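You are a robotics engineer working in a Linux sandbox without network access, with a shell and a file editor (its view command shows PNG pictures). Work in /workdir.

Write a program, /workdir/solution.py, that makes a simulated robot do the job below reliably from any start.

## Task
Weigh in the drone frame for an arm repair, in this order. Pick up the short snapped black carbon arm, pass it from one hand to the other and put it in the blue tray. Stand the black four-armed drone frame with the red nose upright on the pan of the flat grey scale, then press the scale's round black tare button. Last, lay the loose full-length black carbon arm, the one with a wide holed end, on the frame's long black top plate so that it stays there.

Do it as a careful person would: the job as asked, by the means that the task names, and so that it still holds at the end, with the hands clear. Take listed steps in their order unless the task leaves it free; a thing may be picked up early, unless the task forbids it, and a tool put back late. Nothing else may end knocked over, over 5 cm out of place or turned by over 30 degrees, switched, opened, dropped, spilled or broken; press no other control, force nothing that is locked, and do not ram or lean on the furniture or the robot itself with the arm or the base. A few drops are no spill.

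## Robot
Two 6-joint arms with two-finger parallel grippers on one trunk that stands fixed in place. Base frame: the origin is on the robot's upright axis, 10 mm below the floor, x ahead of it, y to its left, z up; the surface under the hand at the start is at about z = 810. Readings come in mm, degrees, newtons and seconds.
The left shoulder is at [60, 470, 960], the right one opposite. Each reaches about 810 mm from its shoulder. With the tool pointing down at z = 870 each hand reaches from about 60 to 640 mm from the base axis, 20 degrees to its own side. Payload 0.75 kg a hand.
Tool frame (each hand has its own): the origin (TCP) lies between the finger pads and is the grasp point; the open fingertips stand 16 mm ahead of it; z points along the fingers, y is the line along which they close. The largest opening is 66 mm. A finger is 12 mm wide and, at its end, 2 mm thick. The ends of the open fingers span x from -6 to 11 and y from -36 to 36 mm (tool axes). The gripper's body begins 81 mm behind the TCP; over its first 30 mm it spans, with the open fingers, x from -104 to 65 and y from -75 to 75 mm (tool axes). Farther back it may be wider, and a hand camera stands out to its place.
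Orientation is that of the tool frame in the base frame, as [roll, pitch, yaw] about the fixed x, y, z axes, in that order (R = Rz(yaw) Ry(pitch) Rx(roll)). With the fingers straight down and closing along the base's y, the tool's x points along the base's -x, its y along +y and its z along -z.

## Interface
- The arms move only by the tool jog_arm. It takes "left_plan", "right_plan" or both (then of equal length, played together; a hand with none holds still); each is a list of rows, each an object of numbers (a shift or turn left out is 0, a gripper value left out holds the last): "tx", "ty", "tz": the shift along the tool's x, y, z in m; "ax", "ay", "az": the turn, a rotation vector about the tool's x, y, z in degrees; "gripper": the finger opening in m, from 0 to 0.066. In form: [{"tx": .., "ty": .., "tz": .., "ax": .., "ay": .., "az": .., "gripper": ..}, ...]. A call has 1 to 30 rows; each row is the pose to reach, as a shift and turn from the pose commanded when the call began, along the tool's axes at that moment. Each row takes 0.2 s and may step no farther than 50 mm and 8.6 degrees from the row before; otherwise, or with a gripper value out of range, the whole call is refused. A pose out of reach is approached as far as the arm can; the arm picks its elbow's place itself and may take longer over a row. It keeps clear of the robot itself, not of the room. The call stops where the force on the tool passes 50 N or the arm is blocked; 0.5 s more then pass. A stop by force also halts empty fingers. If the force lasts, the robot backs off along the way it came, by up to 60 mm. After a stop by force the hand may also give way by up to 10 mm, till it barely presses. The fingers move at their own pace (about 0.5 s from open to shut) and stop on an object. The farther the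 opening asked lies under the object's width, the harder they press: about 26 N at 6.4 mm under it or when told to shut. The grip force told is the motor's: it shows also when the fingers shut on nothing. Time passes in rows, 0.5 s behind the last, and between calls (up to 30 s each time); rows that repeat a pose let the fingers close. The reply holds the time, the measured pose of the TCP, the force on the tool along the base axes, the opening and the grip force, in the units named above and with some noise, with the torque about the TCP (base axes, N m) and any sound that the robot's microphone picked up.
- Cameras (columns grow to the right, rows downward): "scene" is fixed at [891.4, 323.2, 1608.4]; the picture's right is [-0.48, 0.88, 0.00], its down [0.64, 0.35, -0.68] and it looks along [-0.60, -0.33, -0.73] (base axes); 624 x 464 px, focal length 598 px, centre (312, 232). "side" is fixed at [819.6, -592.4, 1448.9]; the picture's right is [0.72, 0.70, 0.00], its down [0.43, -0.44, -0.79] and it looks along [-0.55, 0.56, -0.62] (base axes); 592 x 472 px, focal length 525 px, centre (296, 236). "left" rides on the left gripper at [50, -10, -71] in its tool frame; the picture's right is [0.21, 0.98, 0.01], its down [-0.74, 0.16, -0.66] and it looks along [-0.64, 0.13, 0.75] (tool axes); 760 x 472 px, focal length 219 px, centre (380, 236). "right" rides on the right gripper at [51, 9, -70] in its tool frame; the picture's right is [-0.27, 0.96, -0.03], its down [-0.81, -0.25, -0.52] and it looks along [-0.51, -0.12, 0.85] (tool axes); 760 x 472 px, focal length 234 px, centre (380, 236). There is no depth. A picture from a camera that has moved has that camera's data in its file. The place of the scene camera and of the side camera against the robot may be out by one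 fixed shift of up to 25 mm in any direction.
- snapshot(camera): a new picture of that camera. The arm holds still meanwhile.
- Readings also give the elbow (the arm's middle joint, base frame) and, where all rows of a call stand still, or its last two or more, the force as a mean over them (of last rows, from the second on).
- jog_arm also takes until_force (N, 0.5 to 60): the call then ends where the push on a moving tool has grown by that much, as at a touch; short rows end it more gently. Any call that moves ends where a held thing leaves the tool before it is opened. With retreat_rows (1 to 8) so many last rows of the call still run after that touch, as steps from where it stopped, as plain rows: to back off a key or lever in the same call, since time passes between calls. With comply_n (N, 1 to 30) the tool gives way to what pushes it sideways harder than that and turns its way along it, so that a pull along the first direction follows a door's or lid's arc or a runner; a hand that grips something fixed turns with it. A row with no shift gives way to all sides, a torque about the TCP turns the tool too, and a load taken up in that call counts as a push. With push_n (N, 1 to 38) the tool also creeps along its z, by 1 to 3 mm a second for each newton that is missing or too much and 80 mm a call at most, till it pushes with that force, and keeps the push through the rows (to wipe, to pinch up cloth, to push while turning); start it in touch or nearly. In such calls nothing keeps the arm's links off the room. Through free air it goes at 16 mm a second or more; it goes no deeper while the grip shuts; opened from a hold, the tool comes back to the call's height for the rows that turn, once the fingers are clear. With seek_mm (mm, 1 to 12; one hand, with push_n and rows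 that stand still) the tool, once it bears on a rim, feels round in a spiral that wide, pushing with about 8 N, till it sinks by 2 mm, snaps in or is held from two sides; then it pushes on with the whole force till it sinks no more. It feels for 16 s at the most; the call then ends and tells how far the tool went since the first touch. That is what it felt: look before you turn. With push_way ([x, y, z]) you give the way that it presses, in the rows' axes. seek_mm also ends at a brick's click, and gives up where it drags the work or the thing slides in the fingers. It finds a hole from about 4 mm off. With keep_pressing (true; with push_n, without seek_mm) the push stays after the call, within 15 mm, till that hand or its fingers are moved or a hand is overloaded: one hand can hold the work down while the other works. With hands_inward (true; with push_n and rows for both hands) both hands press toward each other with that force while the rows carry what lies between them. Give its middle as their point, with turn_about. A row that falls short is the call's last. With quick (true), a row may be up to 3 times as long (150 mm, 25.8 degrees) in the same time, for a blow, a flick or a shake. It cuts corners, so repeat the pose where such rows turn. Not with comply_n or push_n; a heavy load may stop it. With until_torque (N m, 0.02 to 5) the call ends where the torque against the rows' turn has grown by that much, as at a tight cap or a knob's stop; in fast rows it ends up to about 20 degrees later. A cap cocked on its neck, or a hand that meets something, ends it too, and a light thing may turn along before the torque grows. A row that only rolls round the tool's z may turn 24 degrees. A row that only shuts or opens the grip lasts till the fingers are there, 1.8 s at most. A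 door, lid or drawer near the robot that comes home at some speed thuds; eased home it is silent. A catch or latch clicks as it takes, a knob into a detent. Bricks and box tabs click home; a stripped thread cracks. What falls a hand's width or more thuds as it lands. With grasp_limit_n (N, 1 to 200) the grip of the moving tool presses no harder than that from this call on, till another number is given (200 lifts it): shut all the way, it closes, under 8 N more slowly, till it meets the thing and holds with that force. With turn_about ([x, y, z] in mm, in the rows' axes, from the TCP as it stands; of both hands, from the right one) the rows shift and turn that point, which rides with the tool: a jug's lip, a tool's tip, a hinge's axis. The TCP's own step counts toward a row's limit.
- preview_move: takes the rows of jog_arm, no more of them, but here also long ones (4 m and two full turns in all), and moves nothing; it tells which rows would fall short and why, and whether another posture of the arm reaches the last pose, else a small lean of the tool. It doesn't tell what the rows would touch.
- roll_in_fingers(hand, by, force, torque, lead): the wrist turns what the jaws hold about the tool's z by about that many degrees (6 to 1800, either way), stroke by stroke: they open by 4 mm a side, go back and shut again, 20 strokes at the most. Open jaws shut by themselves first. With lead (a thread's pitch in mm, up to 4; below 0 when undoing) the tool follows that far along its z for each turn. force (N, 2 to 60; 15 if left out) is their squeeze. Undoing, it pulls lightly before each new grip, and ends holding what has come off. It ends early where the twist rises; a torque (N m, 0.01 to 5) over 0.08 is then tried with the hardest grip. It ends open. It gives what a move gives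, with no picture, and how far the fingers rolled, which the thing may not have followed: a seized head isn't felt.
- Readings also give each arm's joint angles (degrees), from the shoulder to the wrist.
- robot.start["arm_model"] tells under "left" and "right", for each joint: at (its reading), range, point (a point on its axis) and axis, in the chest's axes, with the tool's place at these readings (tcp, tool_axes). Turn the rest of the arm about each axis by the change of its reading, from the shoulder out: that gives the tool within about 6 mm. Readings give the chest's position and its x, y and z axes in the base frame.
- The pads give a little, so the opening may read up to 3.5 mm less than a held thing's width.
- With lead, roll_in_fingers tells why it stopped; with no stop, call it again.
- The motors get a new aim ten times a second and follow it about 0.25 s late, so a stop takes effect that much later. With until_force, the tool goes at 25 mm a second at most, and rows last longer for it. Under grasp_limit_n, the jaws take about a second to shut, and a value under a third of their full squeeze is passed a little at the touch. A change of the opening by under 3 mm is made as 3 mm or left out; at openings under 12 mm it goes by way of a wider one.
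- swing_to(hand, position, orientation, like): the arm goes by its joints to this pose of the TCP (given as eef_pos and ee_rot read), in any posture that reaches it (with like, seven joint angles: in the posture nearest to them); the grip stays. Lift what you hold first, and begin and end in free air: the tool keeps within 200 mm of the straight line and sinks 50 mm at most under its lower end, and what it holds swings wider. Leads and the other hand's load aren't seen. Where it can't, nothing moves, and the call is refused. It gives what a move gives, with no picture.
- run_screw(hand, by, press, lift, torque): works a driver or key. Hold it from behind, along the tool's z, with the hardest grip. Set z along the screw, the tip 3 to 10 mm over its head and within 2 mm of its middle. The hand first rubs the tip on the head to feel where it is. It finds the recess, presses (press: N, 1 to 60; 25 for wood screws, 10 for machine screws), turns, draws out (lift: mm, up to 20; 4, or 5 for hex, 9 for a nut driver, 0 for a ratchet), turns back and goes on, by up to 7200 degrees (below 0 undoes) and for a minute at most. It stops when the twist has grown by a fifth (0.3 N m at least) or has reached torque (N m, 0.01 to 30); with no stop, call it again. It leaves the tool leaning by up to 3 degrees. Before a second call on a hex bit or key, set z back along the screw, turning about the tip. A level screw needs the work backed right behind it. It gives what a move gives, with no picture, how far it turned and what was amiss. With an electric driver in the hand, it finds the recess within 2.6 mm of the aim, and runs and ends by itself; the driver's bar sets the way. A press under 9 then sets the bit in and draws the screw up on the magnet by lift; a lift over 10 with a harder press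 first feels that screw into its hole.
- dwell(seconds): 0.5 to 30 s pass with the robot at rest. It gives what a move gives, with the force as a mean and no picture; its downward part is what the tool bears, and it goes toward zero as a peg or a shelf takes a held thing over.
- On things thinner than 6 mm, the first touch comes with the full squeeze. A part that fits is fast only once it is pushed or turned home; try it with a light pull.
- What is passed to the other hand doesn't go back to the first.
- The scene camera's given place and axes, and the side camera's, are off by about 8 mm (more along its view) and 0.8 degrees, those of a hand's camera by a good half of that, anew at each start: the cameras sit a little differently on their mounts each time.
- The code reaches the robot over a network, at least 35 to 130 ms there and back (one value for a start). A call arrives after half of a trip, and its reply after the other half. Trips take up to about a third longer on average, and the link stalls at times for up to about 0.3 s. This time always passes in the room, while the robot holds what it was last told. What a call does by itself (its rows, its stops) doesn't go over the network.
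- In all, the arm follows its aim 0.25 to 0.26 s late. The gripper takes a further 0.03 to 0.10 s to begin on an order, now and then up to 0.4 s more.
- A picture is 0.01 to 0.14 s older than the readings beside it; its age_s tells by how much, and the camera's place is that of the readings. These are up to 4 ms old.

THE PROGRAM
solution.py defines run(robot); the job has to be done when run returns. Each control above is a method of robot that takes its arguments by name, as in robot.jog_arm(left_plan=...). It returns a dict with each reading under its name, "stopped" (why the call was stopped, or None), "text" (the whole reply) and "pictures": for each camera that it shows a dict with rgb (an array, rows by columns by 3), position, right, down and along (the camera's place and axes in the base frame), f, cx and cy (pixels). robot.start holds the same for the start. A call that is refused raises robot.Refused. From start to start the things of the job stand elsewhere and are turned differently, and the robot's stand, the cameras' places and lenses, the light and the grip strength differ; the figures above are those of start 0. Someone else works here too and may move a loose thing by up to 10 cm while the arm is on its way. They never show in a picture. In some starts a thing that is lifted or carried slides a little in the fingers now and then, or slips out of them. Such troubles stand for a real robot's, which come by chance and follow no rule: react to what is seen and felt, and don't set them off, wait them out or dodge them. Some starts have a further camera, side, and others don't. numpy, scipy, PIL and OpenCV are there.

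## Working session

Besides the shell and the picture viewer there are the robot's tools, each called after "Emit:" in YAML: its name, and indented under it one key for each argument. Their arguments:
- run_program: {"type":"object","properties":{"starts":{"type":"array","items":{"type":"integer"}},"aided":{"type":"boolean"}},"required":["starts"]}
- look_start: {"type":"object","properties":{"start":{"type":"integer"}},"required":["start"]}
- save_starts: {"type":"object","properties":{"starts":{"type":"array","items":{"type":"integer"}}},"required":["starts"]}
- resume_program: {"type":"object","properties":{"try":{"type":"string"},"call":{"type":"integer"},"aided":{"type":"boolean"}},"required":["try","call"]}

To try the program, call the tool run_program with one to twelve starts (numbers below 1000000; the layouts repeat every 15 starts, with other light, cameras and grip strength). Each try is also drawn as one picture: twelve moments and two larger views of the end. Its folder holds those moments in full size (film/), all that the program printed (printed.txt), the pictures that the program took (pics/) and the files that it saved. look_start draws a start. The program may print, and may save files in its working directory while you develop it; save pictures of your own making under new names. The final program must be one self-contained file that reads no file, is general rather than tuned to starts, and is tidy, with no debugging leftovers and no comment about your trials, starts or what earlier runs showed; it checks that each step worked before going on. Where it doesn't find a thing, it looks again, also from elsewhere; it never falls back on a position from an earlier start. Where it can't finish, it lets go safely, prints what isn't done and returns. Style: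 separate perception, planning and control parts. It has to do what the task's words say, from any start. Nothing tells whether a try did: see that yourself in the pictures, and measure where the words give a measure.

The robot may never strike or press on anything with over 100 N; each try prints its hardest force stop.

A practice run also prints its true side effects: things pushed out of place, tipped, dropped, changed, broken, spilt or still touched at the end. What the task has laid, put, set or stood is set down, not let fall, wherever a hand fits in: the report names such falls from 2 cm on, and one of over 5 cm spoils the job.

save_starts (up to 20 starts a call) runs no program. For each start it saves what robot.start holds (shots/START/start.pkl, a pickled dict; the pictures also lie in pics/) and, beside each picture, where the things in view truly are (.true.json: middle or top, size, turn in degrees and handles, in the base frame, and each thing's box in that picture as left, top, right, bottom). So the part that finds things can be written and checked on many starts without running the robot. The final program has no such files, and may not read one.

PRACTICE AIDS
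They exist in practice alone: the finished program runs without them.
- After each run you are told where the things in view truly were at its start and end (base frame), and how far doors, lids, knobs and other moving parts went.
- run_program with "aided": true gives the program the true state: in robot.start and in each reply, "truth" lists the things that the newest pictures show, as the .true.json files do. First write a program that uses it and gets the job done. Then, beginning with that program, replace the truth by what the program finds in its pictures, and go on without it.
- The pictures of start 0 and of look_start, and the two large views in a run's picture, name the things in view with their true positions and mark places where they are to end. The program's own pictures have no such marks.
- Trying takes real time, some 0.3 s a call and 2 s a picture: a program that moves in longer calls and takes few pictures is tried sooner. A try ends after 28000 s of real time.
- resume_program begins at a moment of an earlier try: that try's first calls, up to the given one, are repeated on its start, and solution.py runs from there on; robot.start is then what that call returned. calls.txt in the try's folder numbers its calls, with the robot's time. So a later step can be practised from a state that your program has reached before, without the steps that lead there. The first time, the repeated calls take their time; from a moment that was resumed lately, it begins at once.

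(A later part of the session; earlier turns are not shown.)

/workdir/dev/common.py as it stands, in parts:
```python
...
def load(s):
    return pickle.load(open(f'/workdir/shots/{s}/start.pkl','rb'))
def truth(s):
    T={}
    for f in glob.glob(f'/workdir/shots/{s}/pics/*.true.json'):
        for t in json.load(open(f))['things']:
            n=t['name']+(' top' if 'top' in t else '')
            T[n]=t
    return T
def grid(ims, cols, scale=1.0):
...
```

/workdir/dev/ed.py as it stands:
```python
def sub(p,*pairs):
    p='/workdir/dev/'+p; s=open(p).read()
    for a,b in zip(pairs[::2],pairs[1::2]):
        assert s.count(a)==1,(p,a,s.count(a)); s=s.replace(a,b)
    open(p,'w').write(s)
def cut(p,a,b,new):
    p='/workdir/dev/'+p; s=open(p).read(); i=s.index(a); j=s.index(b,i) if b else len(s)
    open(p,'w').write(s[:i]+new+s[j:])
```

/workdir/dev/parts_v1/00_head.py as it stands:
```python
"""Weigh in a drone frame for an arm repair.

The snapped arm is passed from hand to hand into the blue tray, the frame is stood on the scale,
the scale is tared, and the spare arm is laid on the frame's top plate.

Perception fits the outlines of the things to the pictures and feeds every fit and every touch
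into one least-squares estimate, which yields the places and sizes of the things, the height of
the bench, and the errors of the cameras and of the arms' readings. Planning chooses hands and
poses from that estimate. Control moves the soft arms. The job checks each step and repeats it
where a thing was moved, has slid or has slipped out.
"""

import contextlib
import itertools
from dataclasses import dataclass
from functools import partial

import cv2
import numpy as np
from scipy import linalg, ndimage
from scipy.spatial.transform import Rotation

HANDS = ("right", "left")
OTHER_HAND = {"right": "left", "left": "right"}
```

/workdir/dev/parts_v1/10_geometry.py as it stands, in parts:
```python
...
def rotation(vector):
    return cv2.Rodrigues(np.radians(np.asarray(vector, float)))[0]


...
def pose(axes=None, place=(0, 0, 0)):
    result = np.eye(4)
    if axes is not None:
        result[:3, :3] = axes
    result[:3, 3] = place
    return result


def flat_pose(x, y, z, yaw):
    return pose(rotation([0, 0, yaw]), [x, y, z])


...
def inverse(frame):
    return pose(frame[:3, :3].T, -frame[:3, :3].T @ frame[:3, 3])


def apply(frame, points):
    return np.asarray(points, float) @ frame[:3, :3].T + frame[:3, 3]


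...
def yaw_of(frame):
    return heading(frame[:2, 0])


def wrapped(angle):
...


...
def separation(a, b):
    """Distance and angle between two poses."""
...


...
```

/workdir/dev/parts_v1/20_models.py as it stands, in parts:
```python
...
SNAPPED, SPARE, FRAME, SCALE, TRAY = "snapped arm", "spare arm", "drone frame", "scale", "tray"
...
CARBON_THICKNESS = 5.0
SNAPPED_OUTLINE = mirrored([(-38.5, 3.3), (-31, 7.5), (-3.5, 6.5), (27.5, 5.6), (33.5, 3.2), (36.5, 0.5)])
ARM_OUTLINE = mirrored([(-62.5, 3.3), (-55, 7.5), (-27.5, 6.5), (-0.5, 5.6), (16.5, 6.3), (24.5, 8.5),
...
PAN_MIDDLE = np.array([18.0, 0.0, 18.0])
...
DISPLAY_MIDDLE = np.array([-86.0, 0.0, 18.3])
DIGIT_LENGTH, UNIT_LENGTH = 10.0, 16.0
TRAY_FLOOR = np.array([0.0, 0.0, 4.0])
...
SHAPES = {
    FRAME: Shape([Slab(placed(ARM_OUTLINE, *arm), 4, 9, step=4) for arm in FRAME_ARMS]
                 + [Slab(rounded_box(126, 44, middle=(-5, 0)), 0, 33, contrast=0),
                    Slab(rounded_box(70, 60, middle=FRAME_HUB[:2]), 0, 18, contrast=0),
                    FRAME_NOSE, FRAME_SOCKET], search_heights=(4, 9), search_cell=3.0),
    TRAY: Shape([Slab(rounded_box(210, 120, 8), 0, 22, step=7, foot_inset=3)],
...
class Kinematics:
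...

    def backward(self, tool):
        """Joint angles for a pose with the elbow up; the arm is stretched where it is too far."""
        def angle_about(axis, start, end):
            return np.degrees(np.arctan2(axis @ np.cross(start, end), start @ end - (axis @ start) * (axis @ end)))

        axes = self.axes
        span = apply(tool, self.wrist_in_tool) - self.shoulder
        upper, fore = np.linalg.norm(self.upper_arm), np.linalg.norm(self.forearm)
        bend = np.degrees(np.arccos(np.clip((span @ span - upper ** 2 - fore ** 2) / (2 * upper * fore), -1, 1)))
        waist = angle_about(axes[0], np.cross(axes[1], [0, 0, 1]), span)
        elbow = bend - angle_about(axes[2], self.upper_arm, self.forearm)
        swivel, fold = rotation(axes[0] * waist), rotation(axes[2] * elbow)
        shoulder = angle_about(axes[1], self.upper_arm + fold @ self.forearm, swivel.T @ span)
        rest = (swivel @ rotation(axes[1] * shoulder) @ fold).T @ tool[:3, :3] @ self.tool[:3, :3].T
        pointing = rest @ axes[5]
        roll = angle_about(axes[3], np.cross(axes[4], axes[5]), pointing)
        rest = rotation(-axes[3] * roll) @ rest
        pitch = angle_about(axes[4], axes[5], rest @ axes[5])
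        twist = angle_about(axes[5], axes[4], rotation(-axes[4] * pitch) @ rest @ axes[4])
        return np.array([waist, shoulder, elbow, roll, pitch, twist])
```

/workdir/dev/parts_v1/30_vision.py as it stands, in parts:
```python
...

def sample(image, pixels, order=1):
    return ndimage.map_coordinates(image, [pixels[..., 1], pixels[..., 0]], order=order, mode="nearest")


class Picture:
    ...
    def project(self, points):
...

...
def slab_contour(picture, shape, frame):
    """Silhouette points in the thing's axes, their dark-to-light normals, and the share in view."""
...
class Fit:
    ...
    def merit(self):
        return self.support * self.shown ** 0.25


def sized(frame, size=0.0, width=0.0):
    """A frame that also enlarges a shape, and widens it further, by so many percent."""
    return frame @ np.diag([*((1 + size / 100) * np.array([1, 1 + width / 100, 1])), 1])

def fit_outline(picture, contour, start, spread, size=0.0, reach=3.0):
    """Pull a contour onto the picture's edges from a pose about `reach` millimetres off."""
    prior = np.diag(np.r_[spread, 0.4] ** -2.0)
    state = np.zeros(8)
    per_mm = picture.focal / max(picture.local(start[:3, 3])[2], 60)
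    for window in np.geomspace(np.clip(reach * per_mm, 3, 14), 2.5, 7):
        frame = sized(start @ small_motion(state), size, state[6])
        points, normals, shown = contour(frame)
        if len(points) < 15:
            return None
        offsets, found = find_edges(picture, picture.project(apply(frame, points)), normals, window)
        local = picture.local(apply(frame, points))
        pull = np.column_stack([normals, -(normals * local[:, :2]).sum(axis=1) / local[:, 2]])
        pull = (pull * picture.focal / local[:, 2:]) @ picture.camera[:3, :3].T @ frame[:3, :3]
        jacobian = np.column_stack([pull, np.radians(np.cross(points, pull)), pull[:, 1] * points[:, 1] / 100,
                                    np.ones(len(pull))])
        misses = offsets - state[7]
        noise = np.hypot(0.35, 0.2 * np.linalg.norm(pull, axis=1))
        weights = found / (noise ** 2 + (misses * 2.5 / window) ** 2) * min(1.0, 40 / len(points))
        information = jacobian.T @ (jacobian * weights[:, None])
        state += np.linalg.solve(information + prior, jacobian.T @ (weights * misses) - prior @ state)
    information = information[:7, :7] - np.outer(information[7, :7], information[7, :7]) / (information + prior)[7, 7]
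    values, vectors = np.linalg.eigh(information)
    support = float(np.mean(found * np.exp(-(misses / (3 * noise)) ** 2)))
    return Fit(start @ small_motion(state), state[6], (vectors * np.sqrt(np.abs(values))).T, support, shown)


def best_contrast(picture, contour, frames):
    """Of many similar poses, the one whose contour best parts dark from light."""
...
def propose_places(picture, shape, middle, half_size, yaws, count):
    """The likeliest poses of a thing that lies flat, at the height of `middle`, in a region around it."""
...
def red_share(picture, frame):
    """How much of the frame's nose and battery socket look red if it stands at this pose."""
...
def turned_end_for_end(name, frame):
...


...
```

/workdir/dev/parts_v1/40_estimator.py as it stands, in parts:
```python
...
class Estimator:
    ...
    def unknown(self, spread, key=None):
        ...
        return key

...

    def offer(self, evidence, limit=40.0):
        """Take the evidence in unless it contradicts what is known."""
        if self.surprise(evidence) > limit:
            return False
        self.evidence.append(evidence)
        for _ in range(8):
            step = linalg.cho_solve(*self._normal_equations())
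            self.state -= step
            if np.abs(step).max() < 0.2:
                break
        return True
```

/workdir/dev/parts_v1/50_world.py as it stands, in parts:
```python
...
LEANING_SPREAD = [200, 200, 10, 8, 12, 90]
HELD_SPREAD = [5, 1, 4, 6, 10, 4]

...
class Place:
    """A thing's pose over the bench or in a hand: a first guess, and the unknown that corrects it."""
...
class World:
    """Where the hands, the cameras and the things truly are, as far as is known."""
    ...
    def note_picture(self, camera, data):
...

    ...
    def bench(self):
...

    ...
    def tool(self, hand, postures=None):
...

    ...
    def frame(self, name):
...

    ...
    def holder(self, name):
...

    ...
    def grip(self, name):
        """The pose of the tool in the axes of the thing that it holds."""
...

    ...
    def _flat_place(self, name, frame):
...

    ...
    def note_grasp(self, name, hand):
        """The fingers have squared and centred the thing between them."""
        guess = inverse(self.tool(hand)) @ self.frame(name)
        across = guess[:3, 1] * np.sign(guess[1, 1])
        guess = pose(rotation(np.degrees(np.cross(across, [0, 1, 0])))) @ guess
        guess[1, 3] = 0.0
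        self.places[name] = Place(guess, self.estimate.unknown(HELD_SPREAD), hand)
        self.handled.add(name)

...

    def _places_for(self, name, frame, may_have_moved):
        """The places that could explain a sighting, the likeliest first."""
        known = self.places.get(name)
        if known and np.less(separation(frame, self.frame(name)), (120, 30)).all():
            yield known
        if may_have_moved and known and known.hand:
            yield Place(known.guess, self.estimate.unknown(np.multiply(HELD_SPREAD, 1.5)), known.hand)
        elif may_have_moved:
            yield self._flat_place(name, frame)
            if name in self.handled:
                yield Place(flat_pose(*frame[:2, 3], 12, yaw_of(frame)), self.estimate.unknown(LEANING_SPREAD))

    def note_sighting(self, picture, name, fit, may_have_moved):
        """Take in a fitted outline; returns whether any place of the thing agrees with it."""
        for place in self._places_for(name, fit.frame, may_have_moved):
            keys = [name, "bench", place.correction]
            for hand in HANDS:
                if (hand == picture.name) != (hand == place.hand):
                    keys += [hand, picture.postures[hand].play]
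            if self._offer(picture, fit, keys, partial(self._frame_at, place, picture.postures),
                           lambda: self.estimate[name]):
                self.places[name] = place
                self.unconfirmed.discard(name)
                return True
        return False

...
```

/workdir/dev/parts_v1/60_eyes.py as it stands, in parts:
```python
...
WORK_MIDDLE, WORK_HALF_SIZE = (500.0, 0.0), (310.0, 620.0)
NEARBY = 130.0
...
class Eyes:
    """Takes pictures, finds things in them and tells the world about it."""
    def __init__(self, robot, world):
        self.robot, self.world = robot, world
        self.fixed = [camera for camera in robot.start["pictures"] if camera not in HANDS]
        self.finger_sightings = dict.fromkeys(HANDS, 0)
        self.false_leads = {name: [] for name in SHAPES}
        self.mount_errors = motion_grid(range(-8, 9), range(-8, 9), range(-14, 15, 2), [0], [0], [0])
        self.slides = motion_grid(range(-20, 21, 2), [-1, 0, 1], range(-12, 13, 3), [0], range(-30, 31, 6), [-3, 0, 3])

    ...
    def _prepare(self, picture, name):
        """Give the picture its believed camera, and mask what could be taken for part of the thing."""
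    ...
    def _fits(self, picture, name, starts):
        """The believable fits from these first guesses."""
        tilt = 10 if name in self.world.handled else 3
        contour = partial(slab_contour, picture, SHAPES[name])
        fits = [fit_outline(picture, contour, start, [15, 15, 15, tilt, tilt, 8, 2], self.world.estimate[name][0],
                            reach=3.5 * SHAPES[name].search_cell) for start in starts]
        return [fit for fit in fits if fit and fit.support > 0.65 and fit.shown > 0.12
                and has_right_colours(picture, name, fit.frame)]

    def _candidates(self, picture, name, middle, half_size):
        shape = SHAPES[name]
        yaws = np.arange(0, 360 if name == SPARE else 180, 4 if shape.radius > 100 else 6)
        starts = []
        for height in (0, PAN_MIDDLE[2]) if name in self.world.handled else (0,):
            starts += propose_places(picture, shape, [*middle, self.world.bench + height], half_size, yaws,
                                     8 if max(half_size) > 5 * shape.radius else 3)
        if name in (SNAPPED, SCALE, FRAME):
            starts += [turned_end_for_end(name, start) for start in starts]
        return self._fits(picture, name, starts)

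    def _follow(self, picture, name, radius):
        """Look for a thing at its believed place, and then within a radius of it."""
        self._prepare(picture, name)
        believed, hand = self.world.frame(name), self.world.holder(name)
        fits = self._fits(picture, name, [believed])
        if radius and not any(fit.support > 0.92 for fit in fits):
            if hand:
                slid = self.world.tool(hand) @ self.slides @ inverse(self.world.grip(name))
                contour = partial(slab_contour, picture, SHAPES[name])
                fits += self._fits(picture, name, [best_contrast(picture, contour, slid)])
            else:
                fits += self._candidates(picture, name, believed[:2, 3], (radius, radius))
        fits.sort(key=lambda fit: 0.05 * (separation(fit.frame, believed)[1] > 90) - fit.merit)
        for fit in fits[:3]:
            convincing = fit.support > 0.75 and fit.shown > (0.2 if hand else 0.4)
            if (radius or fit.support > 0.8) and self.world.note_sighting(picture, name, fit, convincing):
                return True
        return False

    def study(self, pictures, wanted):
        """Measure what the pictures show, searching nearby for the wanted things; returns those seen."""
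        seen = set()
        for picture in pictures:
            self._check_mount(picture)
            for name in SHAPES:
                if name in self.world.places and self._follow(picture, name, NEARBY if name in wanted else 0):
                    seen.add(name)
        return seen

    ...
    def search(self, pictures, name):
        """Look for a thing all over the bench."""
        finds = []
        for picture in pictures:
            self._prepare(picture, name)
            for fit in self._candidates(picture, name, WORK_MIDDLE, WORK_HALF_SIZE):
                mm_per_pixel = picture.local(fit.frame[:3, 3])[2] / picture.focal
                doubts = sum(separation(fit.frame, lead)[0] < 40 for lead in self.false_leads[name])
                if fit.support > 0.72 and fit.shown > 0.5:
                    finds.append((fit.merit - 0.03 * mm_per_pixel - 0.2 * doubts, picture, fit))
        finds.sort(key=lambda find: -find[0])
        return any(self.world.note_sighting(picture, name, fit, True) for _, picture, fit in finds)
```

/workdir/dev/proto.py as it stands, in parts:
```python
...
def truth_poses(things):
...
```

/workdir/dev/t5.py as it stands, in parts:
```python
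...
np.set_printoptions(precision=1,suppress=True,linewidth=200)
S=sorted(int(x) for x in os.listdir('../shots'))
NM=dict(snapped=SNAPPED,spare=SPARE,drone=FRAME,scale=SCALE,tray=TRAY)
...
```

```bash
cd /workdir/dev; for r in 008_start1 008_start2 008_start3 008_start10; do ./lg $r 5 30 200 | grep -A1 "PIC right" | grep -v "^--" | sed -z 's/\n snapped arm seen/ /g' | cut -c1-170 | sed -n 2,5p; done; python3 - <<'E'
import cv2,glob
from common import grid
ims=[]
for r in ['008_start1','008_start2','008_start3','008_start10']:
    fs=sorted(glob.glob(f'/workdir/runs/{r}/ov_0[0-3]*_right.jpg'))[2:5]
    ims+=[cv2.resize(cv2.imread(f)[20:260,230:550],None,fx=1.3,fy=1.3) for f in fs]
cv2.imwrite('/workdir/view/a.png',grid(ims,3,1))
E
```

```text
 #7 PIC right: fi 0.74/0 sn 0.91/1.0/5  (462.1,-371.6,-0.1 y89 t-1,0) true [464. -353. 790. 795.] 90.0 0
 #14 PIC right: sn 0.86/0.7/3  (457.2,-373.6,28.2 y90 t-7,1) [4. -0.1 -3.9 0.1 -5.6 0.1] true [460. -353. 816. 822.] 90.0 1
 #17 PIC right: sc! 0.98/0.3/50 sn 0.79/0.7/4  (420.5,2.1,49.0 y90 t-2,-1) [6. -0.1 -5.1 -0.2 -7.6 -0.4] true [400. 21. 836. 850.] 91.0 7
 #22 PIC right: sn 0.84/0.7/8
 #8 PIC right: fi 0.81/15 sn 0.92/1.0/1  (484.7,-228.4,-0.2 y-71 t-0,0) true [486. -221. 802. 807.] -71.0 0
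 #18 PIC right: sn 0.97/0.6/1  (483.1,-229.9,32.6 y-72 t-3,-2) [-1.3 -0. -1.6 1.7 3.1 1.8] true [482. -221. 833. 838.] -71.0 1
 #21 PIC right: dr 0.98/0.6/5 sc 0.96/0.6/9 sn 0.97/0.6/1  (450.3,35.0,49.8 y-90 t-2,1) [-1.2 0.3 -3.4 1.4 3.6 1.8] true [447. 43. 849. 857.] -89.0 3
 #26 PIC right: dr 0.98/0.6/2 sc 0.96/0.6/5 sn 0.97/0.6/2
 #8 PIC right: fi 0.74/1 dr 0.97/0.2/3 sc 0.91/0.2/9 sp 0.99/0.2/8 sn 0.92/1.0/1  (381.7,-173.8,-0.2 y146 t0,0) true [383. -183. 795. 800.] 146.0 0
 #14 PIC right: sn 0.96/0.6/1  (382.0,-171.7,27.8 y145 t-2,-0) [-1.1 -0.3 -2.2 -0.5 2. 1.3] true [386. -182. 821. 826.] 144.0 1
 #19 PIC right: dr 0.98/0.1/4 sc 0.97/0.6/27 sp 0.98/0.3/11 sn 0.94/0.6/2  (482.2,-26.8,52.2 y-90 t-1,1) [-1.8 -0.4 -2. -1.3 3.1 0.8] true [484. -36. 844. 851.] -90.0 2
 #24 PIC right: dr 0.97/0.1/8 sc 0.97/0.6/24 sp 0.98/0.3/6 sn 0.95/0.6/3
 #7 PIC right: fi 0.74/0 sn 0.92/1.0/2  (328.5,-122.6,0.1 y-72 t-0,0) true [334. -119. 804. 809.] -72.0 0
 #13 PIC right: sn 0.96/0.6/0  (330.8,-122.4,31.6 y-71 t-3,1) [-1.3 0.1 -0.3 -0.1 2.7 0.1] true [336. -118. 834. 839.] -72.0 1
 #16 PIC right: sc 0.96/0.5/16 sn 0.96/0.6/8  (418.1,-58.1,51.7 y-89 t-0,-0) [-1.3 0.1 0.4 0.3 2.7 0.4] true [425. -53. 850. 859.] -89.0 3
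 #21 PIC right: sc 0.96/0.5/10 sn 0.96/0.7/4
```

View /workdir/view/a.png

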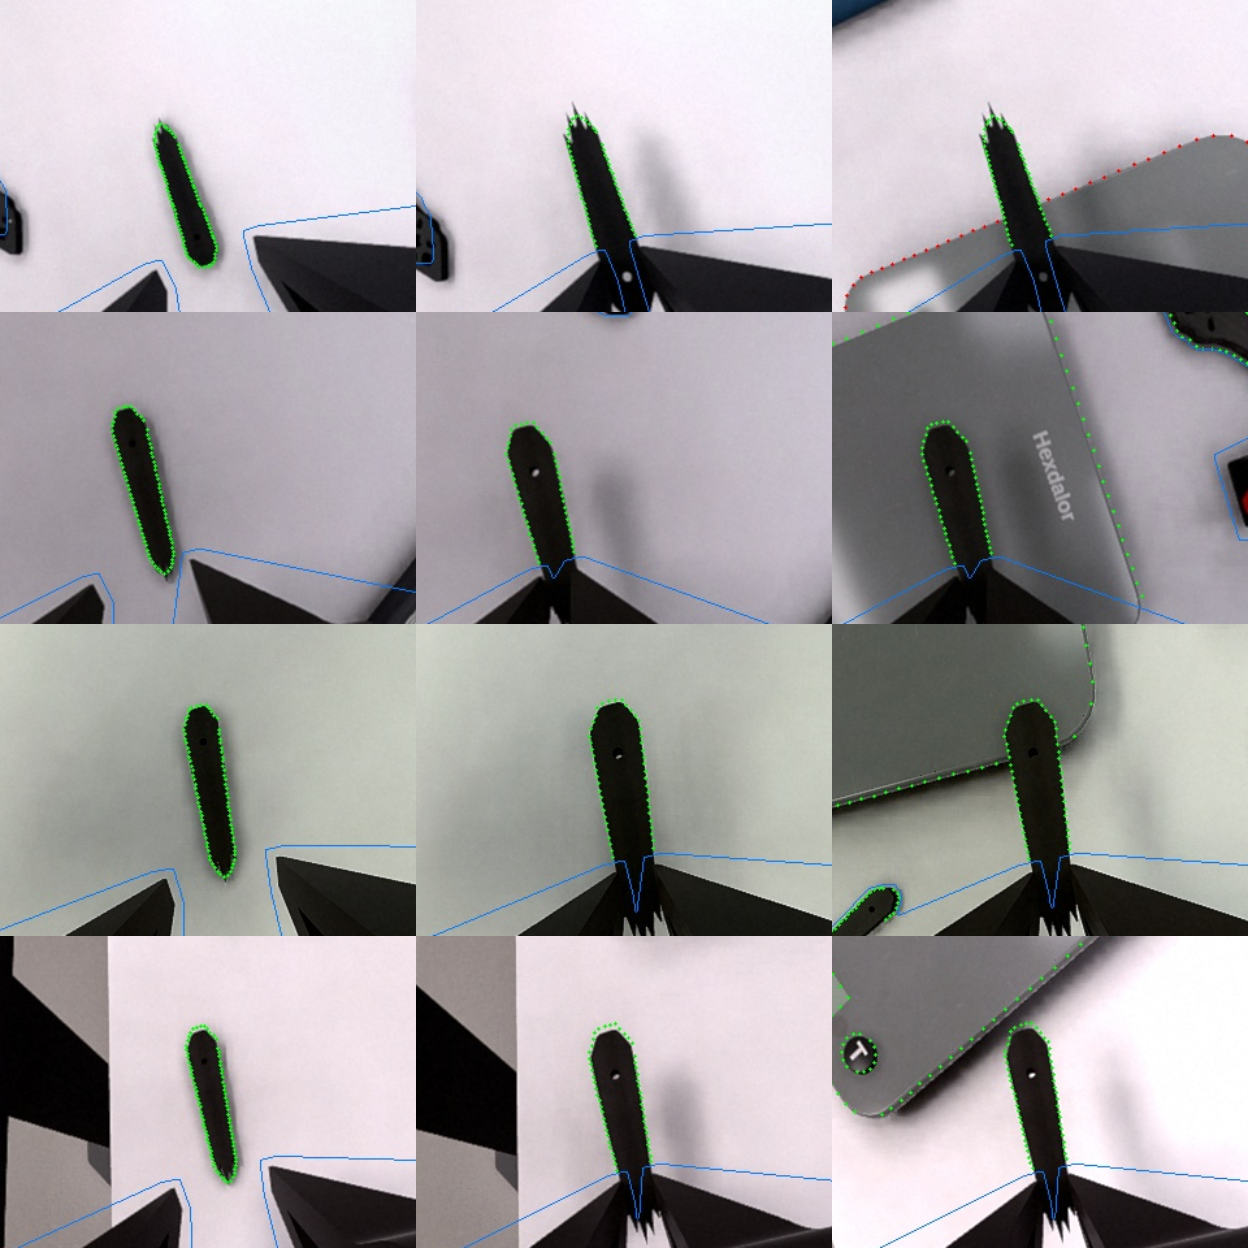

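```bash
cd /workdir/dev; cat > /tmp/e1.py <<'E'
import sys; sys.path.insert(0,'/workdir/dev')
from ed import *
sub('parts/00_head.py','feeds every fit and every touch\ninto one least-squares estimate, which yields the places and sizes of the things, the height of\nthe bench, and the errors of the cameras and of the arms\' readings. Planning chooses hands and\nposes from that estimate. Control moves the soft arms. The job checks each step and repeats it\nwhere a thing was moved, has slid or has slipped out.',
 'feeds every fit into one\nleast-squares estimate, which yields the places and sizes of the things, the height of the bench,\nand the errors of the cameras and of the arms\' readings. Planning chooses hands and poses from\nthat estimate. Control moves the soft arms. The job checks each step and repeats it where a thing\nwas moved, has slid or has slipped out.',
 'from dataclasses import dataclass','from dataclasses import dataclass, field, replace')
sub('parts/20_models.py','(27.5, 5.6), (33.5, 3.2), (36.5, 0.5)])','(30, 5.5), (34.5, 3.5), (36, 0.5)])',
 '''    def backward(self, tool):
        """Joint angles for a pose with the elbow up; the arm is stretched where it is too far."""''',
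 '''    def backward(self, tool, reserve=0.0):
        """Joint angles for a pose with the elbow up. Where it is too far, all reach but a reserve is used."""''',
 '''        bend = np.degrees(np.arccos(np.clip((span @ span - upper ** 2 - fore ** 2) / (2 * upper * fore), -1, 1)))''',
 '''        reach = min(np.linalg.norm(span), self.length - reserve)
        bend = np.degrees(np.arccos(np.clip((reach ** 2 - upper ** 2 - fore ** 2) / (2 * upper * fore), -1, 1)))''')
sub('parts/30_vision.py','''def sample(image''','''SHAPE_ERROR = np.array([0.35, 0.35, 0.35, 0.3, 0.3, 0.2, 1.0])


def sample(image''',
 '''        return self.support * self.shown ** 0.25
''','''        return self.support * self.shown ** 0.25

    @property
    def convincing(self):
        return self.support > 0.8 and self.merit > 0.72
''',
 '''    values, vectors = np.linalg.eigh(information)
''','''    values, vectors = np.linalg.eigh(np.linalg.solve(np.eye(7) + information * SHAPE_ERROR ** 2, information))
''')
sub('parts/40_estimator.py','limit=40.0','limit=30.0')
sub('parts/50_world.py','HELD_SPREAD = [5, 1, 4, 6, 10, 4]','HELD_SPREAD = [2.5, 1, 2.5, 5, 4, 3]\nSLID_SPREAD = [10, 1.5, 7, 8, 16, 5]\nMISJUDGED_SPREAD = [20, 20, 20, 10, 16, 10]',
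 '''        across = guess[:3, 1] * np.sign(guess[1, 1])
        guess = pose(rotation(np.degrees(np.cross(across, [0, 1, 0])))) @ guess
''','''        turn = np.degrees(np.cross(guess[:3, 1] * np.sign(guess[1, 1]), [0, 1, 0]))
        if name == FRAME:
            turn -= guess[:3, 0] * (turn @ guess[:3, 0])
        guess = pose(rotation(turn)) @ guess
''')
cut('parts/50_world.py','    def _places_for(','            keys = [name, "bench"','''    def _places_for(self, picture, name, fit):
        """The places that could explain a sighting, the likeliest first. Only a convincing one shows a change."""
        known = self.places.get(name)
        if known and np.less(separation(fit.frame, self.frame(name)), (120, 30)).all():
            yield known
        if fit.convincing and known and known.hand:
            yield replace(known, correction=self.estimate.unknown(SLID_SPREAD))
            if picture.name == OTHER_HAND[known.hand]:
                yield replace(known, correction=self.estimate.unknown(MISJUDGED_SPREAD))
        elif fit.convincing:
            yield self._flat_place(name, fit.frame)
            if name in self.handled:
                yield Place(flat_pose(*fit.frame[:2, 3], 12, yaw_of(fit.frame)), self.estimate.unknown(LEANING_SPREAD))

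    def note_sighting(self, picture, name, fit):
        """Take in a fitted outline; returns whether any place of the thing agrees with it."""
        for place in self._places_for(picture, name, fit):
''')
sub('parts/60_eyes.py','''        self.false_leads =''','''        self.sightings = dict.fromkeys(robot.start["pictures"], 0)
        self.false_leads =''','fit.support > 0.65','fit.support > 0.72',
 'if fit.support > 0.72 and fit.shown > 0.5:','if fit.convincing and fit.shown > 0.5:',
 'self.world.note_sighting(picture, name, fit, True) for','self.world.note_sighting(picture, name, fit) for',
 'self._candidates(picture, name, WORK_MIDDLE, WORK_HALF_SIZE)','self._candidates(picture, name, WORK_MIDDLE, WORK_HALF_SIZE)')
cut('parts/60_eyes.py','    def _candidates(','    def study(','''    def _candidates(self, picture, name, middle, half_size):
        """Fits of a thing that is about level, in a region of the bench."""
        shape = SHAPES[name]
        heights = [self.world.bench]
        if name in self.world.handled:
            heights = [] if self.world.holder(name) else [self.world.bench, self.world.bench + PAN_MIDDLE[2]]
            if all(abs(height - self.world.frame(name)[2, 3]) > 8 for height in heights):
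                heights.append(self.world.frame(name)[2, 3])
        yaws = np.arange(0, 360 if name == SPARE else 180, 4 if shape.radius > 100 else 6)
        count = 8 if max(half_size) > 5 * shape.radius else 3
        starts = [start for height in heights
                  for start in propose_places(picture, shape, [*middle, height], half_size, yaws, count)]
        if name in (SNAPPED, SCALE, FRAME):
            starts += [turned_end_for_end(name, start) for start in starts]
        return self._fits(picture, name, starts)

    def _follow(self, picture, name, wanted):
        """Look for a thing at its believed place and, if it is wanted, wherever it may have got to from there."""
        self._prepare(picture, name)
        believed, hand = self.world.frame(name), self.world.holder(name)
        fits = self._fits(picture, name, [believed])
        if wanted and not any(fit.support > 0.92 for fit in fits):
            if hand:
                slid = self.world.tool(hand) @ self.slides @ inverse(self.world.grip(name))
                contour = partial(slab_contour, picture, SHAPES[name])
                fits += self._fits(picture, name, [best_contrast(picture, contour, slid)])
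            if hand != picture.name:
                fits += self._candidates(picture, name, believed[:2, 3], np.full(2, 40.0 if hand else NEARBY))
        fits.sort(key=lambda fit: 0.05 * (separation(fit.frame, believed)[1] > 90) - fit.merit)
        calibrated = self.sightings[picture.name] >= 2
        for fit in fits[:3]:
            confirming = calibrated and np.less(separation(fit.frame, believed), (10, 12)).all()
            if (fit.convincing or confirming) and self.world.note_sighting(picture, name, fit):
                self.sightings[picture.name] += fit.convincing
                return True
        return False

''')
sub('parts/60_eyes.py','self._follow(picture, name, NEARBY if name in wanted else 0)','self._follow(picture, name, name in wanted)')
sub('parts/20_models.py','10.0, 16.0','10.0, 18.5')
E
python3 /tmp/e1.py && (python3 t5.py 0 20 > /tmp/a.txt & python3 t5.py 20 40 > /tmp/b.txt; wait; cat /tmp/a.txt /tmp/b.txt | sed 's/ sz .*//')
```

```text
0  sc:rrcpn si:rrcpn ri:rrcpn le:-rcp- [1, 1] res 3.0 [] sur 7 2
1  sc:rrcpn si:rrcpn ri:r-cpn le:-rcpn [1, 1] res 2.0 [] sur 10 1
2  sc:rrcpn si:rrcpn ri:----n le:rrcp- [1, 1] res 2.6 [] sur 8 1
3  sc:rrcpn si:rrcpn ri:r-cpn le:rrcpn [1, 1] res 1.6 [] sur 17 1
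4  sc:rrcpn si:rrcpn ri:r-cpn le:-rcp- [1, 1] res 0.8 [] sur 7 1
5  sc:rr-pn si:rrcpn ri:---pn le:rrcp- [1, 1] res 4.4 [] sur 14 1
6  sc:rrcpn si:rrcpn ri:--cpn le:rrcpn [1, 1] res 1.4 [] sur 34 1
7  sc:rrcpn si:rrcpn ri:r--pn le:rr-p- [1, 1] res 2.4 [] sur 12 1
8  sc:rrcpn si:rrcpn ri:rrcpn le:rrc-n [1, 1] res 3.3 [] sur 16 1
9  sc:rrcpn si:rrcpn ri:---pn le:rrcpn [1, 1] res 0.8 [] sur 6 1
10  sc:rrcpn si:rrcpn ri:r-cpn le:rrc-n [1, 1] res 3.5 [] sur 10 1
11  sc:rrcpn si:rrcpn ri:r-cpn le:rrcpn [1, 1] res 15.0 [('drone frame', 180)] sur 12 1
12  sc:rrcpn si:rrcpn ri:r-cpn le:rrcpn [1, 1] res 15.5 [('drone frame', 180)] sur 11 1
13  sc:rrcpn si:rrcpn ri:--c-n le:rrcpn [1, 1] res 3.2 [] sur 19 1
14  sc:rrcpn si:rrcpn ri:--cpn le:rrcpn [1, 1] res 15.7 [('drone frame', 180)] sur 7 1
15  sc:rrcpn si:rrcpn ri:rrcpn le:rrcp- [1, 1] res 15.3 [('drone frame', -179)] sur 5 1
16  sc:rrcpn si:rrcpn ri:r-cpn le:rrcpn [1, 1] res 1.9 [] sur 10 1
17  sc:rrcpn si:rrcpn ri:r-cpn le:rrcp- [1, 1] res 2.6 [] sur 19 1
18  sc:rrcpn si:rrcpn ri:-rcpn le:rrcp- [1, 1] res 1.9 [] sur 17 2
19  sc:rrcpn si:rrcpn ri:rrcpn le:rrcpn [1, 1] res 1.7 [] sur 12 1Traceback (most recent call last):
  File "/workdir/dev/t5.py", line 24, in <module>
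    print(line,list(e.finger_sightings.values()),'res',res.max().round(1),[(n,round(wrapped(yaw_of(w.frame(n))-yaw_of(W[n])))) for n in W if n!=TRAY and abs(wrapped(yaw_of(w.frame(n))-yaw_of(W[n])))>5],'sur',max(sur),int(np.median(sur)),'sz',np.array([w.estimate[n][0] for n in SHAPES]),round(time.time()-t),'s',flush=True)
                                                                                                                                                                            ~~~~~~~^^^
  File "<string>", line 761, in frame
KeyError: 'scale'
```

```bash
cd /workdir/dev; cat > t8.py <<'E'
import sys,time,os,glob
exec(''.join(open(f).read() for f in sorted(glob.glob('/workdir/dev/parts/[0-6]*.py'))))
from common import load,truth,grid,save
NM=dict(snapped=SNAPPED,spare=SPARE,drone=FRAME,scale=SCALE,tray=TRAY)
class R: pass
_n=World.note_sighting; N=NM[sys.argv[1]]
def ns(s,p,n,f):
    ok=_n(s,p,n,f)
    if n==N: print('  ',p.name,ok,f.frame[:2,3].round(),round(yaw_of(f.frame)),round(f.support,2),round(f.shown,2),*([round(red_share(p,f.frame),2),round(red_share(p,turned_end_for_end(n,f.frame)),2)] if n==FRAME else []))
    return ok
World.note_sighting=ns
for s in map(int,sys.argv[2:]):
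    print(s); r=R(); r.start=st=load(s); w=World(st); e=Eyes(r,w); pics={c:w.note_picture(c,d) for c,d in st['pictures'].items()}
    for n in SHAPES: e.search([pics[c] for c in e.fixed],n)
    e.study([pics[c] for c in e.fixed+list(HANDS)],SHAPES)
E
python3 t8.py drone 11 14 0 & python3 t8.py scale 20 5 > /tmp/b.txt; wait; cat /tmp/b.txt
```

```text
11
   side True [598.   8.] 4 0.98 1.0 0.87 0.4
   scene True [583.  10.] 4 0.98 1.0 1.09 0.51
   side True [594.   7.] 4 0.98 1.0 0.92 0.47
   right True [616.  -7.] 2 0.98 0.52 0.62 0.15
   left True [617.   5.] -175 0.98 0.54 0.71 0.54
14
   scene True [620.  27.] 2 0.97 1.0 0.94 0.53
   scene True [620.  28.] 2 0.97 1.0 0.95 0.57
   side True [621.  20.] 2 0.98 1.0 1.15 0.52
   left True [654.  54.] -178 0.98 0.52 0.76 0.31
0
   scene True [ 659. -158.] -3 0.98 0.89 0.8 0.34
   scene True [ 659. -154.] -3 0.99 0.88 0.8 0.34
   side True [ 656. -147.] -3 0.98 0.89 0.89 0.44
   right True [ 671. -148.] -2 0.98 0.81 0.88 0.27
20
5
   side True [412. 132.] 6 0.87 1.0
   side True [408. 125.] 7 0.9 1.0
   left True [403. 131.] 7 0.96 0.74
```

```bash
cd /workdir/dev; python3 - <<'E'
import cv2
from common import grid,load
ims=[load(11)['pictures']['left']['rgb'],load(14)['pictures']['left']['rgb'],load(20)['pictures']['scene']['rgb'],load(20)['pictures']['side']['rgb']]
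cv2.imwrite('/workdir/view/a.png',grid([i[...,::-1].copy() for i in ims],2,1))
E
```

```text
(no output)
```

View /workdir/view/a.png

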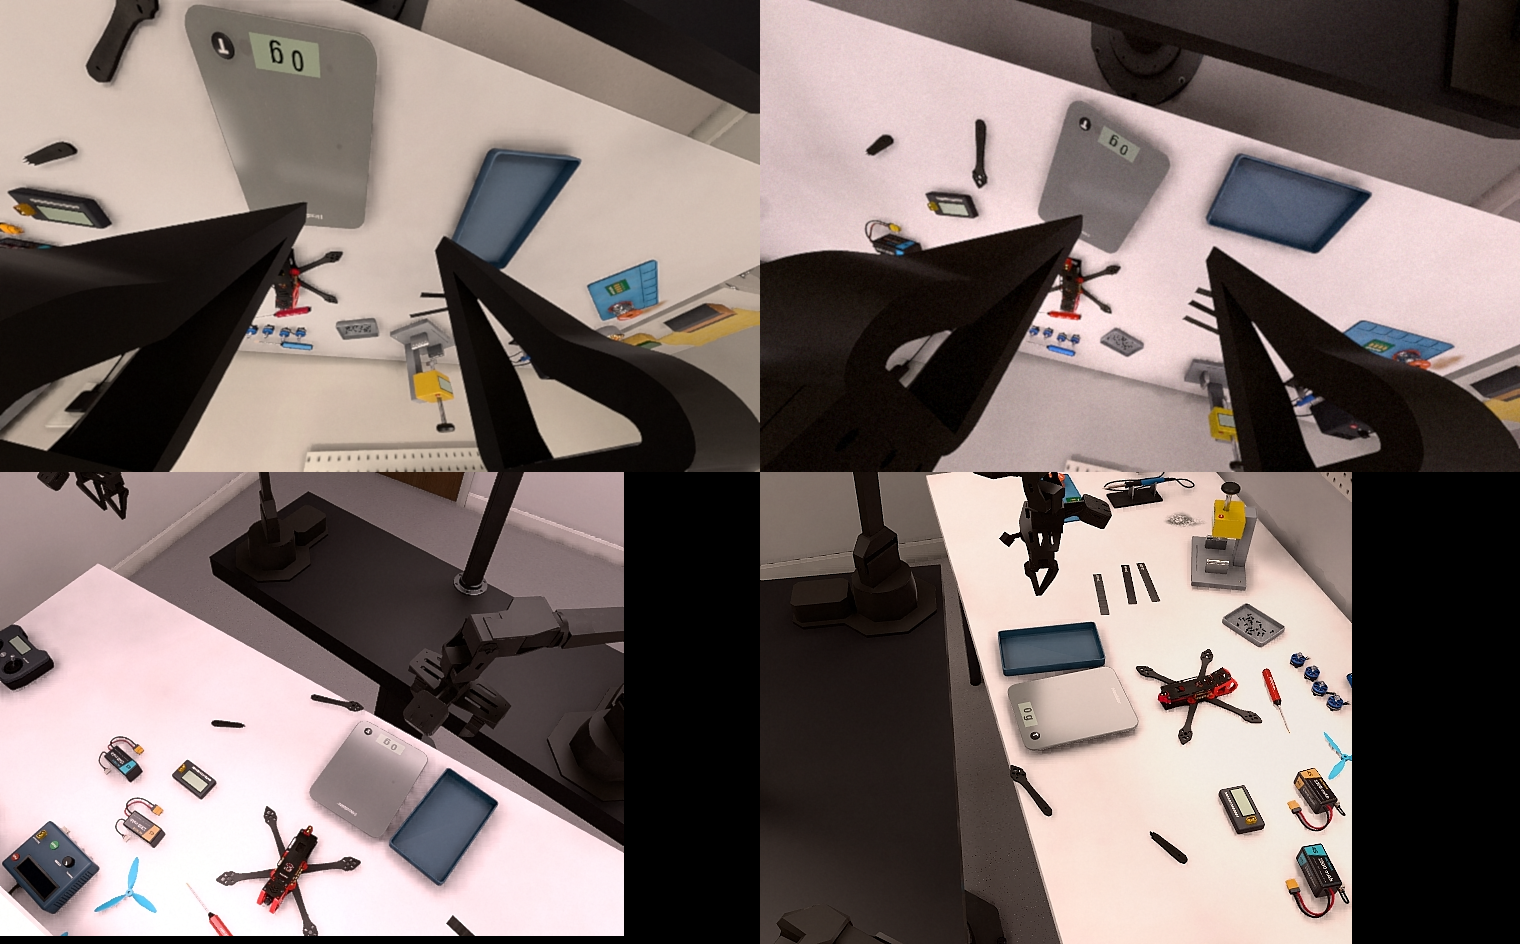

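```bash
cd /workdir/dev; cat > t9.py <<'E'
import sys,time,os,glob,pickle
exec(''.join(open(f).read() for f in sorted(glob.glob('/workdir/dev/parts/[0-6]*.py'))).replace('fit.support > 0.72','fit.support > 0.5'))
from common import load,truth
from proto import truth_poses
S=sorted(int(x) for x in os.listdir('../shots'))
NM=dict(snapped=SNAPPED,spare=SPARE,drone=FRAME,scale=SCALE,tray=TRAY)
class R: pass
out=[]
for s in S[int(sys.argv[1]):int(sys.argv[2])]:
    r=R(); r.start=st=load(s); W={NM[k]:v for k,v in truth_poses(truth(s).values()).items()}
    w=World(st); e=Eyes(r,w); pics={c:w.note_picture(c,d) for c,d in st['pictures'].items()}
    for n in SHAPES:
        for c in e.fixed:
            p=pics[c]; e._prepare(p,n)
            for f in e._candidates(p,n,WORK_MIDDLE,WORK_HALF_SIZE):
                cam=p.camera; a=p.project(f.frame[:3,3]); p.camera=p.told; b=p.project(W[n][:3,3]); p.camera=cam
                near=np.linalg.norm(a-b)<32; d=abs(wrapped(yaw_of(f.frame)-yaw_of(W[n])))
                out.append((s,c,n,'true' if near and (d<12 or n==TRAY and d>168) else 'flip' if near and d>168 else 'false',f.support,f.shown))
        e.search([pics[c] for c in e.fixed],n)
pickle.dump(out,open(f'/tmp/t9_{sys.argv[1]}.pkl','wb'))
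E
python3 t9.py 0 20 & python3 t9.py 20 40; wait; cat > t9b.py <<'E'
import pickle,numpy as np
np.set_printoptions(precision=2,suppress=True,linewidth=200)
o=pickle.load(open('/tmp/t9_0.pkl','rb'))+pickle.load(open('/tmp/t9_20.pkl','rb'))
K=sorted({r[:2] for r in o})
for n in sorted({r[2] for r in o}):
    b={k:np.array([max([r[4] for r in o if r[:4]==(*key,n,k) and r[5]>0.5],default=0) for key in K]) for k in('true','flip','false')}
    print(n,'true low',np.sort(b['true'])[:12],'false high',np.sort(b['false'])[-6:],'true-flip',np.sort((b['true']-b['flip'])[b['flip']>0])[:5])
E
python3 t9b.py
```

```text
Traceback (most recent call last):
  File "/workdir/dev/t9.py", line 16, in <module>
    cam=p.camera; a=p.project(f.frame[:3,3]); p.camera=p.told; b=p.project(W[n][:3,3]); p.camera=cam
                                                                           ~^^^
KeyError: 'tray'
Traceback (most recent call last):
  File "/workdir/dev/t9b.py", line 3, in <module>
    o=pickle.load(open('/tmp/t9_0.pkl','rb'))+pickle.load(open('/tmp/t9_20.pkl','rb'))
                                                          ~~~~^^^^^^^^^^^^^^^^^^^^^^^
FileNotFoundError: [Errno 2] No such file or directory: '/tmp/t9_20.pkl'
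```

```bash
cd /workdir/dev; sed -i 's/        for c in e.fixed:$/        for c in e.fixed if n in W else []:/' t9.py; python3 t9.py 20 30 & python3 t9.py 30 40; wait; sed -i "s#^o=.*#o=sum((pickle.load(open(f'/tmp/t9_{k}.pkl','rb')) for k in (0,20,30)),[])#" t9b.py; python3 t9b.py
```

```text
drone frame true low [0.   0.91 0.97 0.97 0.97 0.97 0.97 0.98 0.98 0.98 0.98 0.98] false high [0.   0.   0.   0.51 0.56 0.57] true-flip []
scale true low [0.   0.72 0.74 0.74 0.78 0.78 0.79 0.79 0.81 0.81 0.83 0.83] false high [0 0 0 0 0 0] true-flip [0.09 0.11 0.14 0.18 0.18]
snapped arm true low [0.   0.   0.   0.   0.   0.   0.94 0.95 0.95 0.95 0.95 0.96] false high [0.91 0.92 0.92 0.92 0.92 0.95] true-flip [0.08 0.09 0.09 0.1  0.1 ]
spare arm true low [0.   0.   0.97 0.97 0.98 0.98 0.98 0.98 0.98 0.98 0.98 0.98] false high [0.81 0.82 0.82 0.83 0.89 0.94] true-flip [0.41 0.41]
tray true low [0.   0.   0.   0.   0.81 0.83 0.87 0.88 0.88 0.9  0.9  0.9 ] false high [0.61 0.63 0.63 0.84 0.92 0.94] true-flip []
```

```bash
cd /workdir/dev; cat >> t9b.py <<'E'
for n in sorted({r[2] for r in o}):
    for key in K:
        g=lambda k,key=key: max([(round(r[4],2),round(float(r[5]),2)) for r in o if r[:4]==(*key,n,k) and r[5]>0.5],default=(0,0))
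        if g('false')[0]>0.86 or g('true')[0]==0: print(n,key,'true',g('true'),'false',g('false'),'other cam',g('true',(key[0],{'side':'scene','scene':'side'}[key[1]])))
E
python3 t9b.py | tail -n +6
```

```text
drone frame (22, 'side') true (0, 0) false (0.57, 0.5) other cam (0.98, 1.0)
scale (18, 'side') true (0, 0) false (0, 0) other cam (0.92, 1.0)
snapped arm (0, 'side') true (0.98, 1.0) false (0.9, 1.0) other cam (0.98, 1.0)
snapped arm (1, 'scene') true (0.95, 1.0) false (0.9, 1.0) other cam (0.96, 1.0)
snapped arm (1, 'side') true (0.96, 1.0) false (0.87, 1.0) other cam (0.95, 1.0)
snapped arm (2, 'scene') true (0, 0) false (0.9, 1.0) other cam (0.98, 1.0)
snapped arm (4, 'scene') true (0.97, 1.0) false (0.91, 1.0) other cam (0.98, 1.0)
snapped arm (4, 'side') true (0.98, 1.0) false (0.91, 1.0) other cam (0.97, 1.0)
snapped arm (6, 'side') true (0.98, 1.0) false (0.89, 1.0) other cam (0.97, 1.0)
snapped arm (7, 'scene') true (0.98, 1.0) false (0.9, 1.0) other cam (0.99, 1.0)
snapped arm (8, 'side') true (0.98, 1.0) false (0.9, 1.0) other cam (0.97, 1.0)
snapped arm (9, 'scene') true (0, 0) false (0.89, 1.0) other cam (0.94, 1.0)
snapped arm (9, 'side') true (0.94, 1.0) false (0.95, 1.0) other cam (0, 0)
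snapped arm (10, 'side') true (0.97, 1.0) false (0.88, 1.0) other cam (0.99, 1.0)
snapped arm (11, 'scene') true (0.97, 1.0) false (0.92, 1.0) other cam (0.98, 1.0)
snapped arm (13, 'scene') true (0.98, 1.0) false (0.89, 1.0) other cam (0.98, 1.0)
snapped arm (14, 'scene') true (0, 0) false (0.81, 1.0) other cam (0.97, 1.0)
snapped arm (14, 'side') true (0.97, 1.0) false (0.88, 1.0) other cam (0, 0)
snapped arm (15, 'side') true (0.98, 1.0) false (0.88, 1.0) other cam (0.97, 1.0)
snapped arm (17, 'scene') true (0, 0) false (0.92, 1.0) other cam (0.98, 1.0)
snapped arm (18, 'side') true (0.96, 1.0) false (0.91, 1.0) other cam (0.98, 1.0)
snapped arm (19, 'side') true (0.97, 1.0) false (0.89, 1.0) other cam (0.98, 1.0)
snapped arm (20, 'side') true (0.95, 1.0) false (0.89, 1.0) other cam (0.98, 1.0)
snapped arm (22, 'scene') true (0.98, 1.0) false (0.87, 1.0) other cam (0.98, 1.0)
snapped arm (22, 'side') true (0.98, 1.0) false (0.88, 0.94) other cam (0.98, 1.0)
snapped arm (23, 'side') true (0, 0) false (0.9, 1.0) other cam (0.98, 1.0)
snapped arm (24, 'side') true (0.97, 1.0) false (0.92, 1.0) other cam (0.97, 1.0)
snapped arm (25, 'side') true (0.96, 1.0) false (0.89, 1.0) other cam (0.97, 1.0)
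snapped arm (26, 'side') true (0.95, 1.0) false (0.89, 1.0) other cam (0.98, 1.0)
snapped arm (27, 'side') true (0.96, 1.0) false (0.9, 1.0) other cam (0.96, 1.0)
snapped arm (28, 'side') true (0.97, 1.0) false (0.88, 1.0) other cam (0.97, 1.0)
snapped arm (29, 'scene') true (0.96, 1.0) false (0.91, 1.0) other cam (0.96, 1.0)
snapped arm (29, 'side') true (0.96, 1.0) false (0.9, 1.0) other cam (0.96, 1.0)
snapped arm (1030, 'side') true (0.97, 1.0) false (0.9, 1.0) other cam (0.97, 1.0)
snapped arm (1031, 'side') true (0, 0) false (0.92, 1.0) other cam (0.97, 1.0)
snapped arm (20032, 'side') true (0.97, 1.0) false (0.9, 1.0) other cam (0.96, 1.0)
snapped arm (20033, 'side') true (0.96, 1.0) false (0.88, 1.0) other cam (0.97, 1.0)
snapped arm (300034, 'scene') true (0.98, 1.0) false (0.88, 1.0) other cam (0.99, 1.0)
snapped arm (300035, 'scene') true (0.95, 1.0) false (0.91, 1.0) other cam (0.97, 1.0)
snapped arm (777037, 'side') true (0.98, 1.0) false (0.87, 1.0) other cam (0.97, 1.0)
snapped arm (999038, 'scene') true (0.96, 1.0) false (0.88, 1.0) other cam (0.98, 1.0)
snapped arm (999039, 'scene') true (0.96, 1.0) false (0.91, 1.0) other cam (0.98, 1.0)
spare arm (8, 'scene') true (0.99, 1.0) false (0.94, 0.77) other cam (0.98, 1.0)
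spare arm (22, 'side') true (0, 0) false (0.89, 0.71) other cam (0.99, 1.0)
spare arm (24, 'side') true (0, 0) false (0.77, 1.0) other cam (0.99, 1.0)
tray (6, 'side') true (0.98, 1.0) false (0.92, 1.0) other cam (0.88, 1.0)
tray (24, 'scene') true (0, 0) false (0, 0) other cam (0, 0)
tray (24, 'side') true (0, 0) false (0, 0) other cam (0, 0)
tray (777036, 'scene') true (0.96, 1.0) false (0.94, 1.0) other cam (0.95, 1.0)
tray (999039, 'scene') true (0, 0) false (0, 0) other cam (0, 0)
tray (999039, 'side') true (0, 0) false (0, 0) other cam (0, 0)
```

```bash
cd /workdir/dev; cat > t10.py <<'E'
import sys,time,os,glob,pickle
exec(''.join(open(f).read() for f in sorted(glob.glob('/workdir/dev/parts/[0-6]*.py'))))
from common import load,truth,grid
class R: pass
ims=[]
for s,c,N in [(9,'side',SNAPPED),(11,'scene',SNAPPED),(17,'scene',SNAPPED),(24,'side',SNAPPED),(1031,'side',SNAPPED),(4,'scene',SNAPPED),(8,'scene',SPARE),(22,'side',SPARE),(6,'side',TRAY),(777036,'scene',TRAY)]:
    r=R(); r.start=st=load(s)
    w=World(st); e=Eyes(r,w); pics={c:w.note_picture(c,d) for c,d in st['pictures'].items()}
    for n in SHAPES:
        if n==N: break
        e.search([pics[c] for c in e.fixed],n)
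    p=pics[c]; e._prepare(p,n); done=[]
    for f in sorted(e._candidates(p,n,WORK_MIDDLE,WORK_HALF_SIZE),key=lambda f:-f.support):
        if f.support<0.85 or f.shown<.5 or any(separation(f.frame,g)[0]<10 for g in done) or len(done)>2: continue
        done.append(f.frame); u=p.project(f.frame[:3,3]); k=3 if n!=TRAY else 1.2
        im=cv2.warpAffine(st['pictures'][c]['rgb'],np.float32([[k,0,110-k*u[0]],[0,k,110-k*u[1]]]),(220,220))
        for q in (p.project(apply(f.frame,slab_contour(p,SHAPES[n],f.frame)[0]))-u)[::3]*k+110: cv2.circle(im,tuple(q.round().astype(int)),1,(0,255,0),-1)
        cv2.putText(im,f'{s} {f.support:.2f} z{f.frame[2,3]-w.bench:.0f} {f.frame[0,3]:.0f},{f.frame[1,3]:.0f}',(2,14),0,.45,(255,0,255),1); ims.append(im[...,::-1])
cv2.imwrite('/workdir/view/a.png',grid(ims,7,1))
E
python3 t10.py
```

```text
(no output)
```

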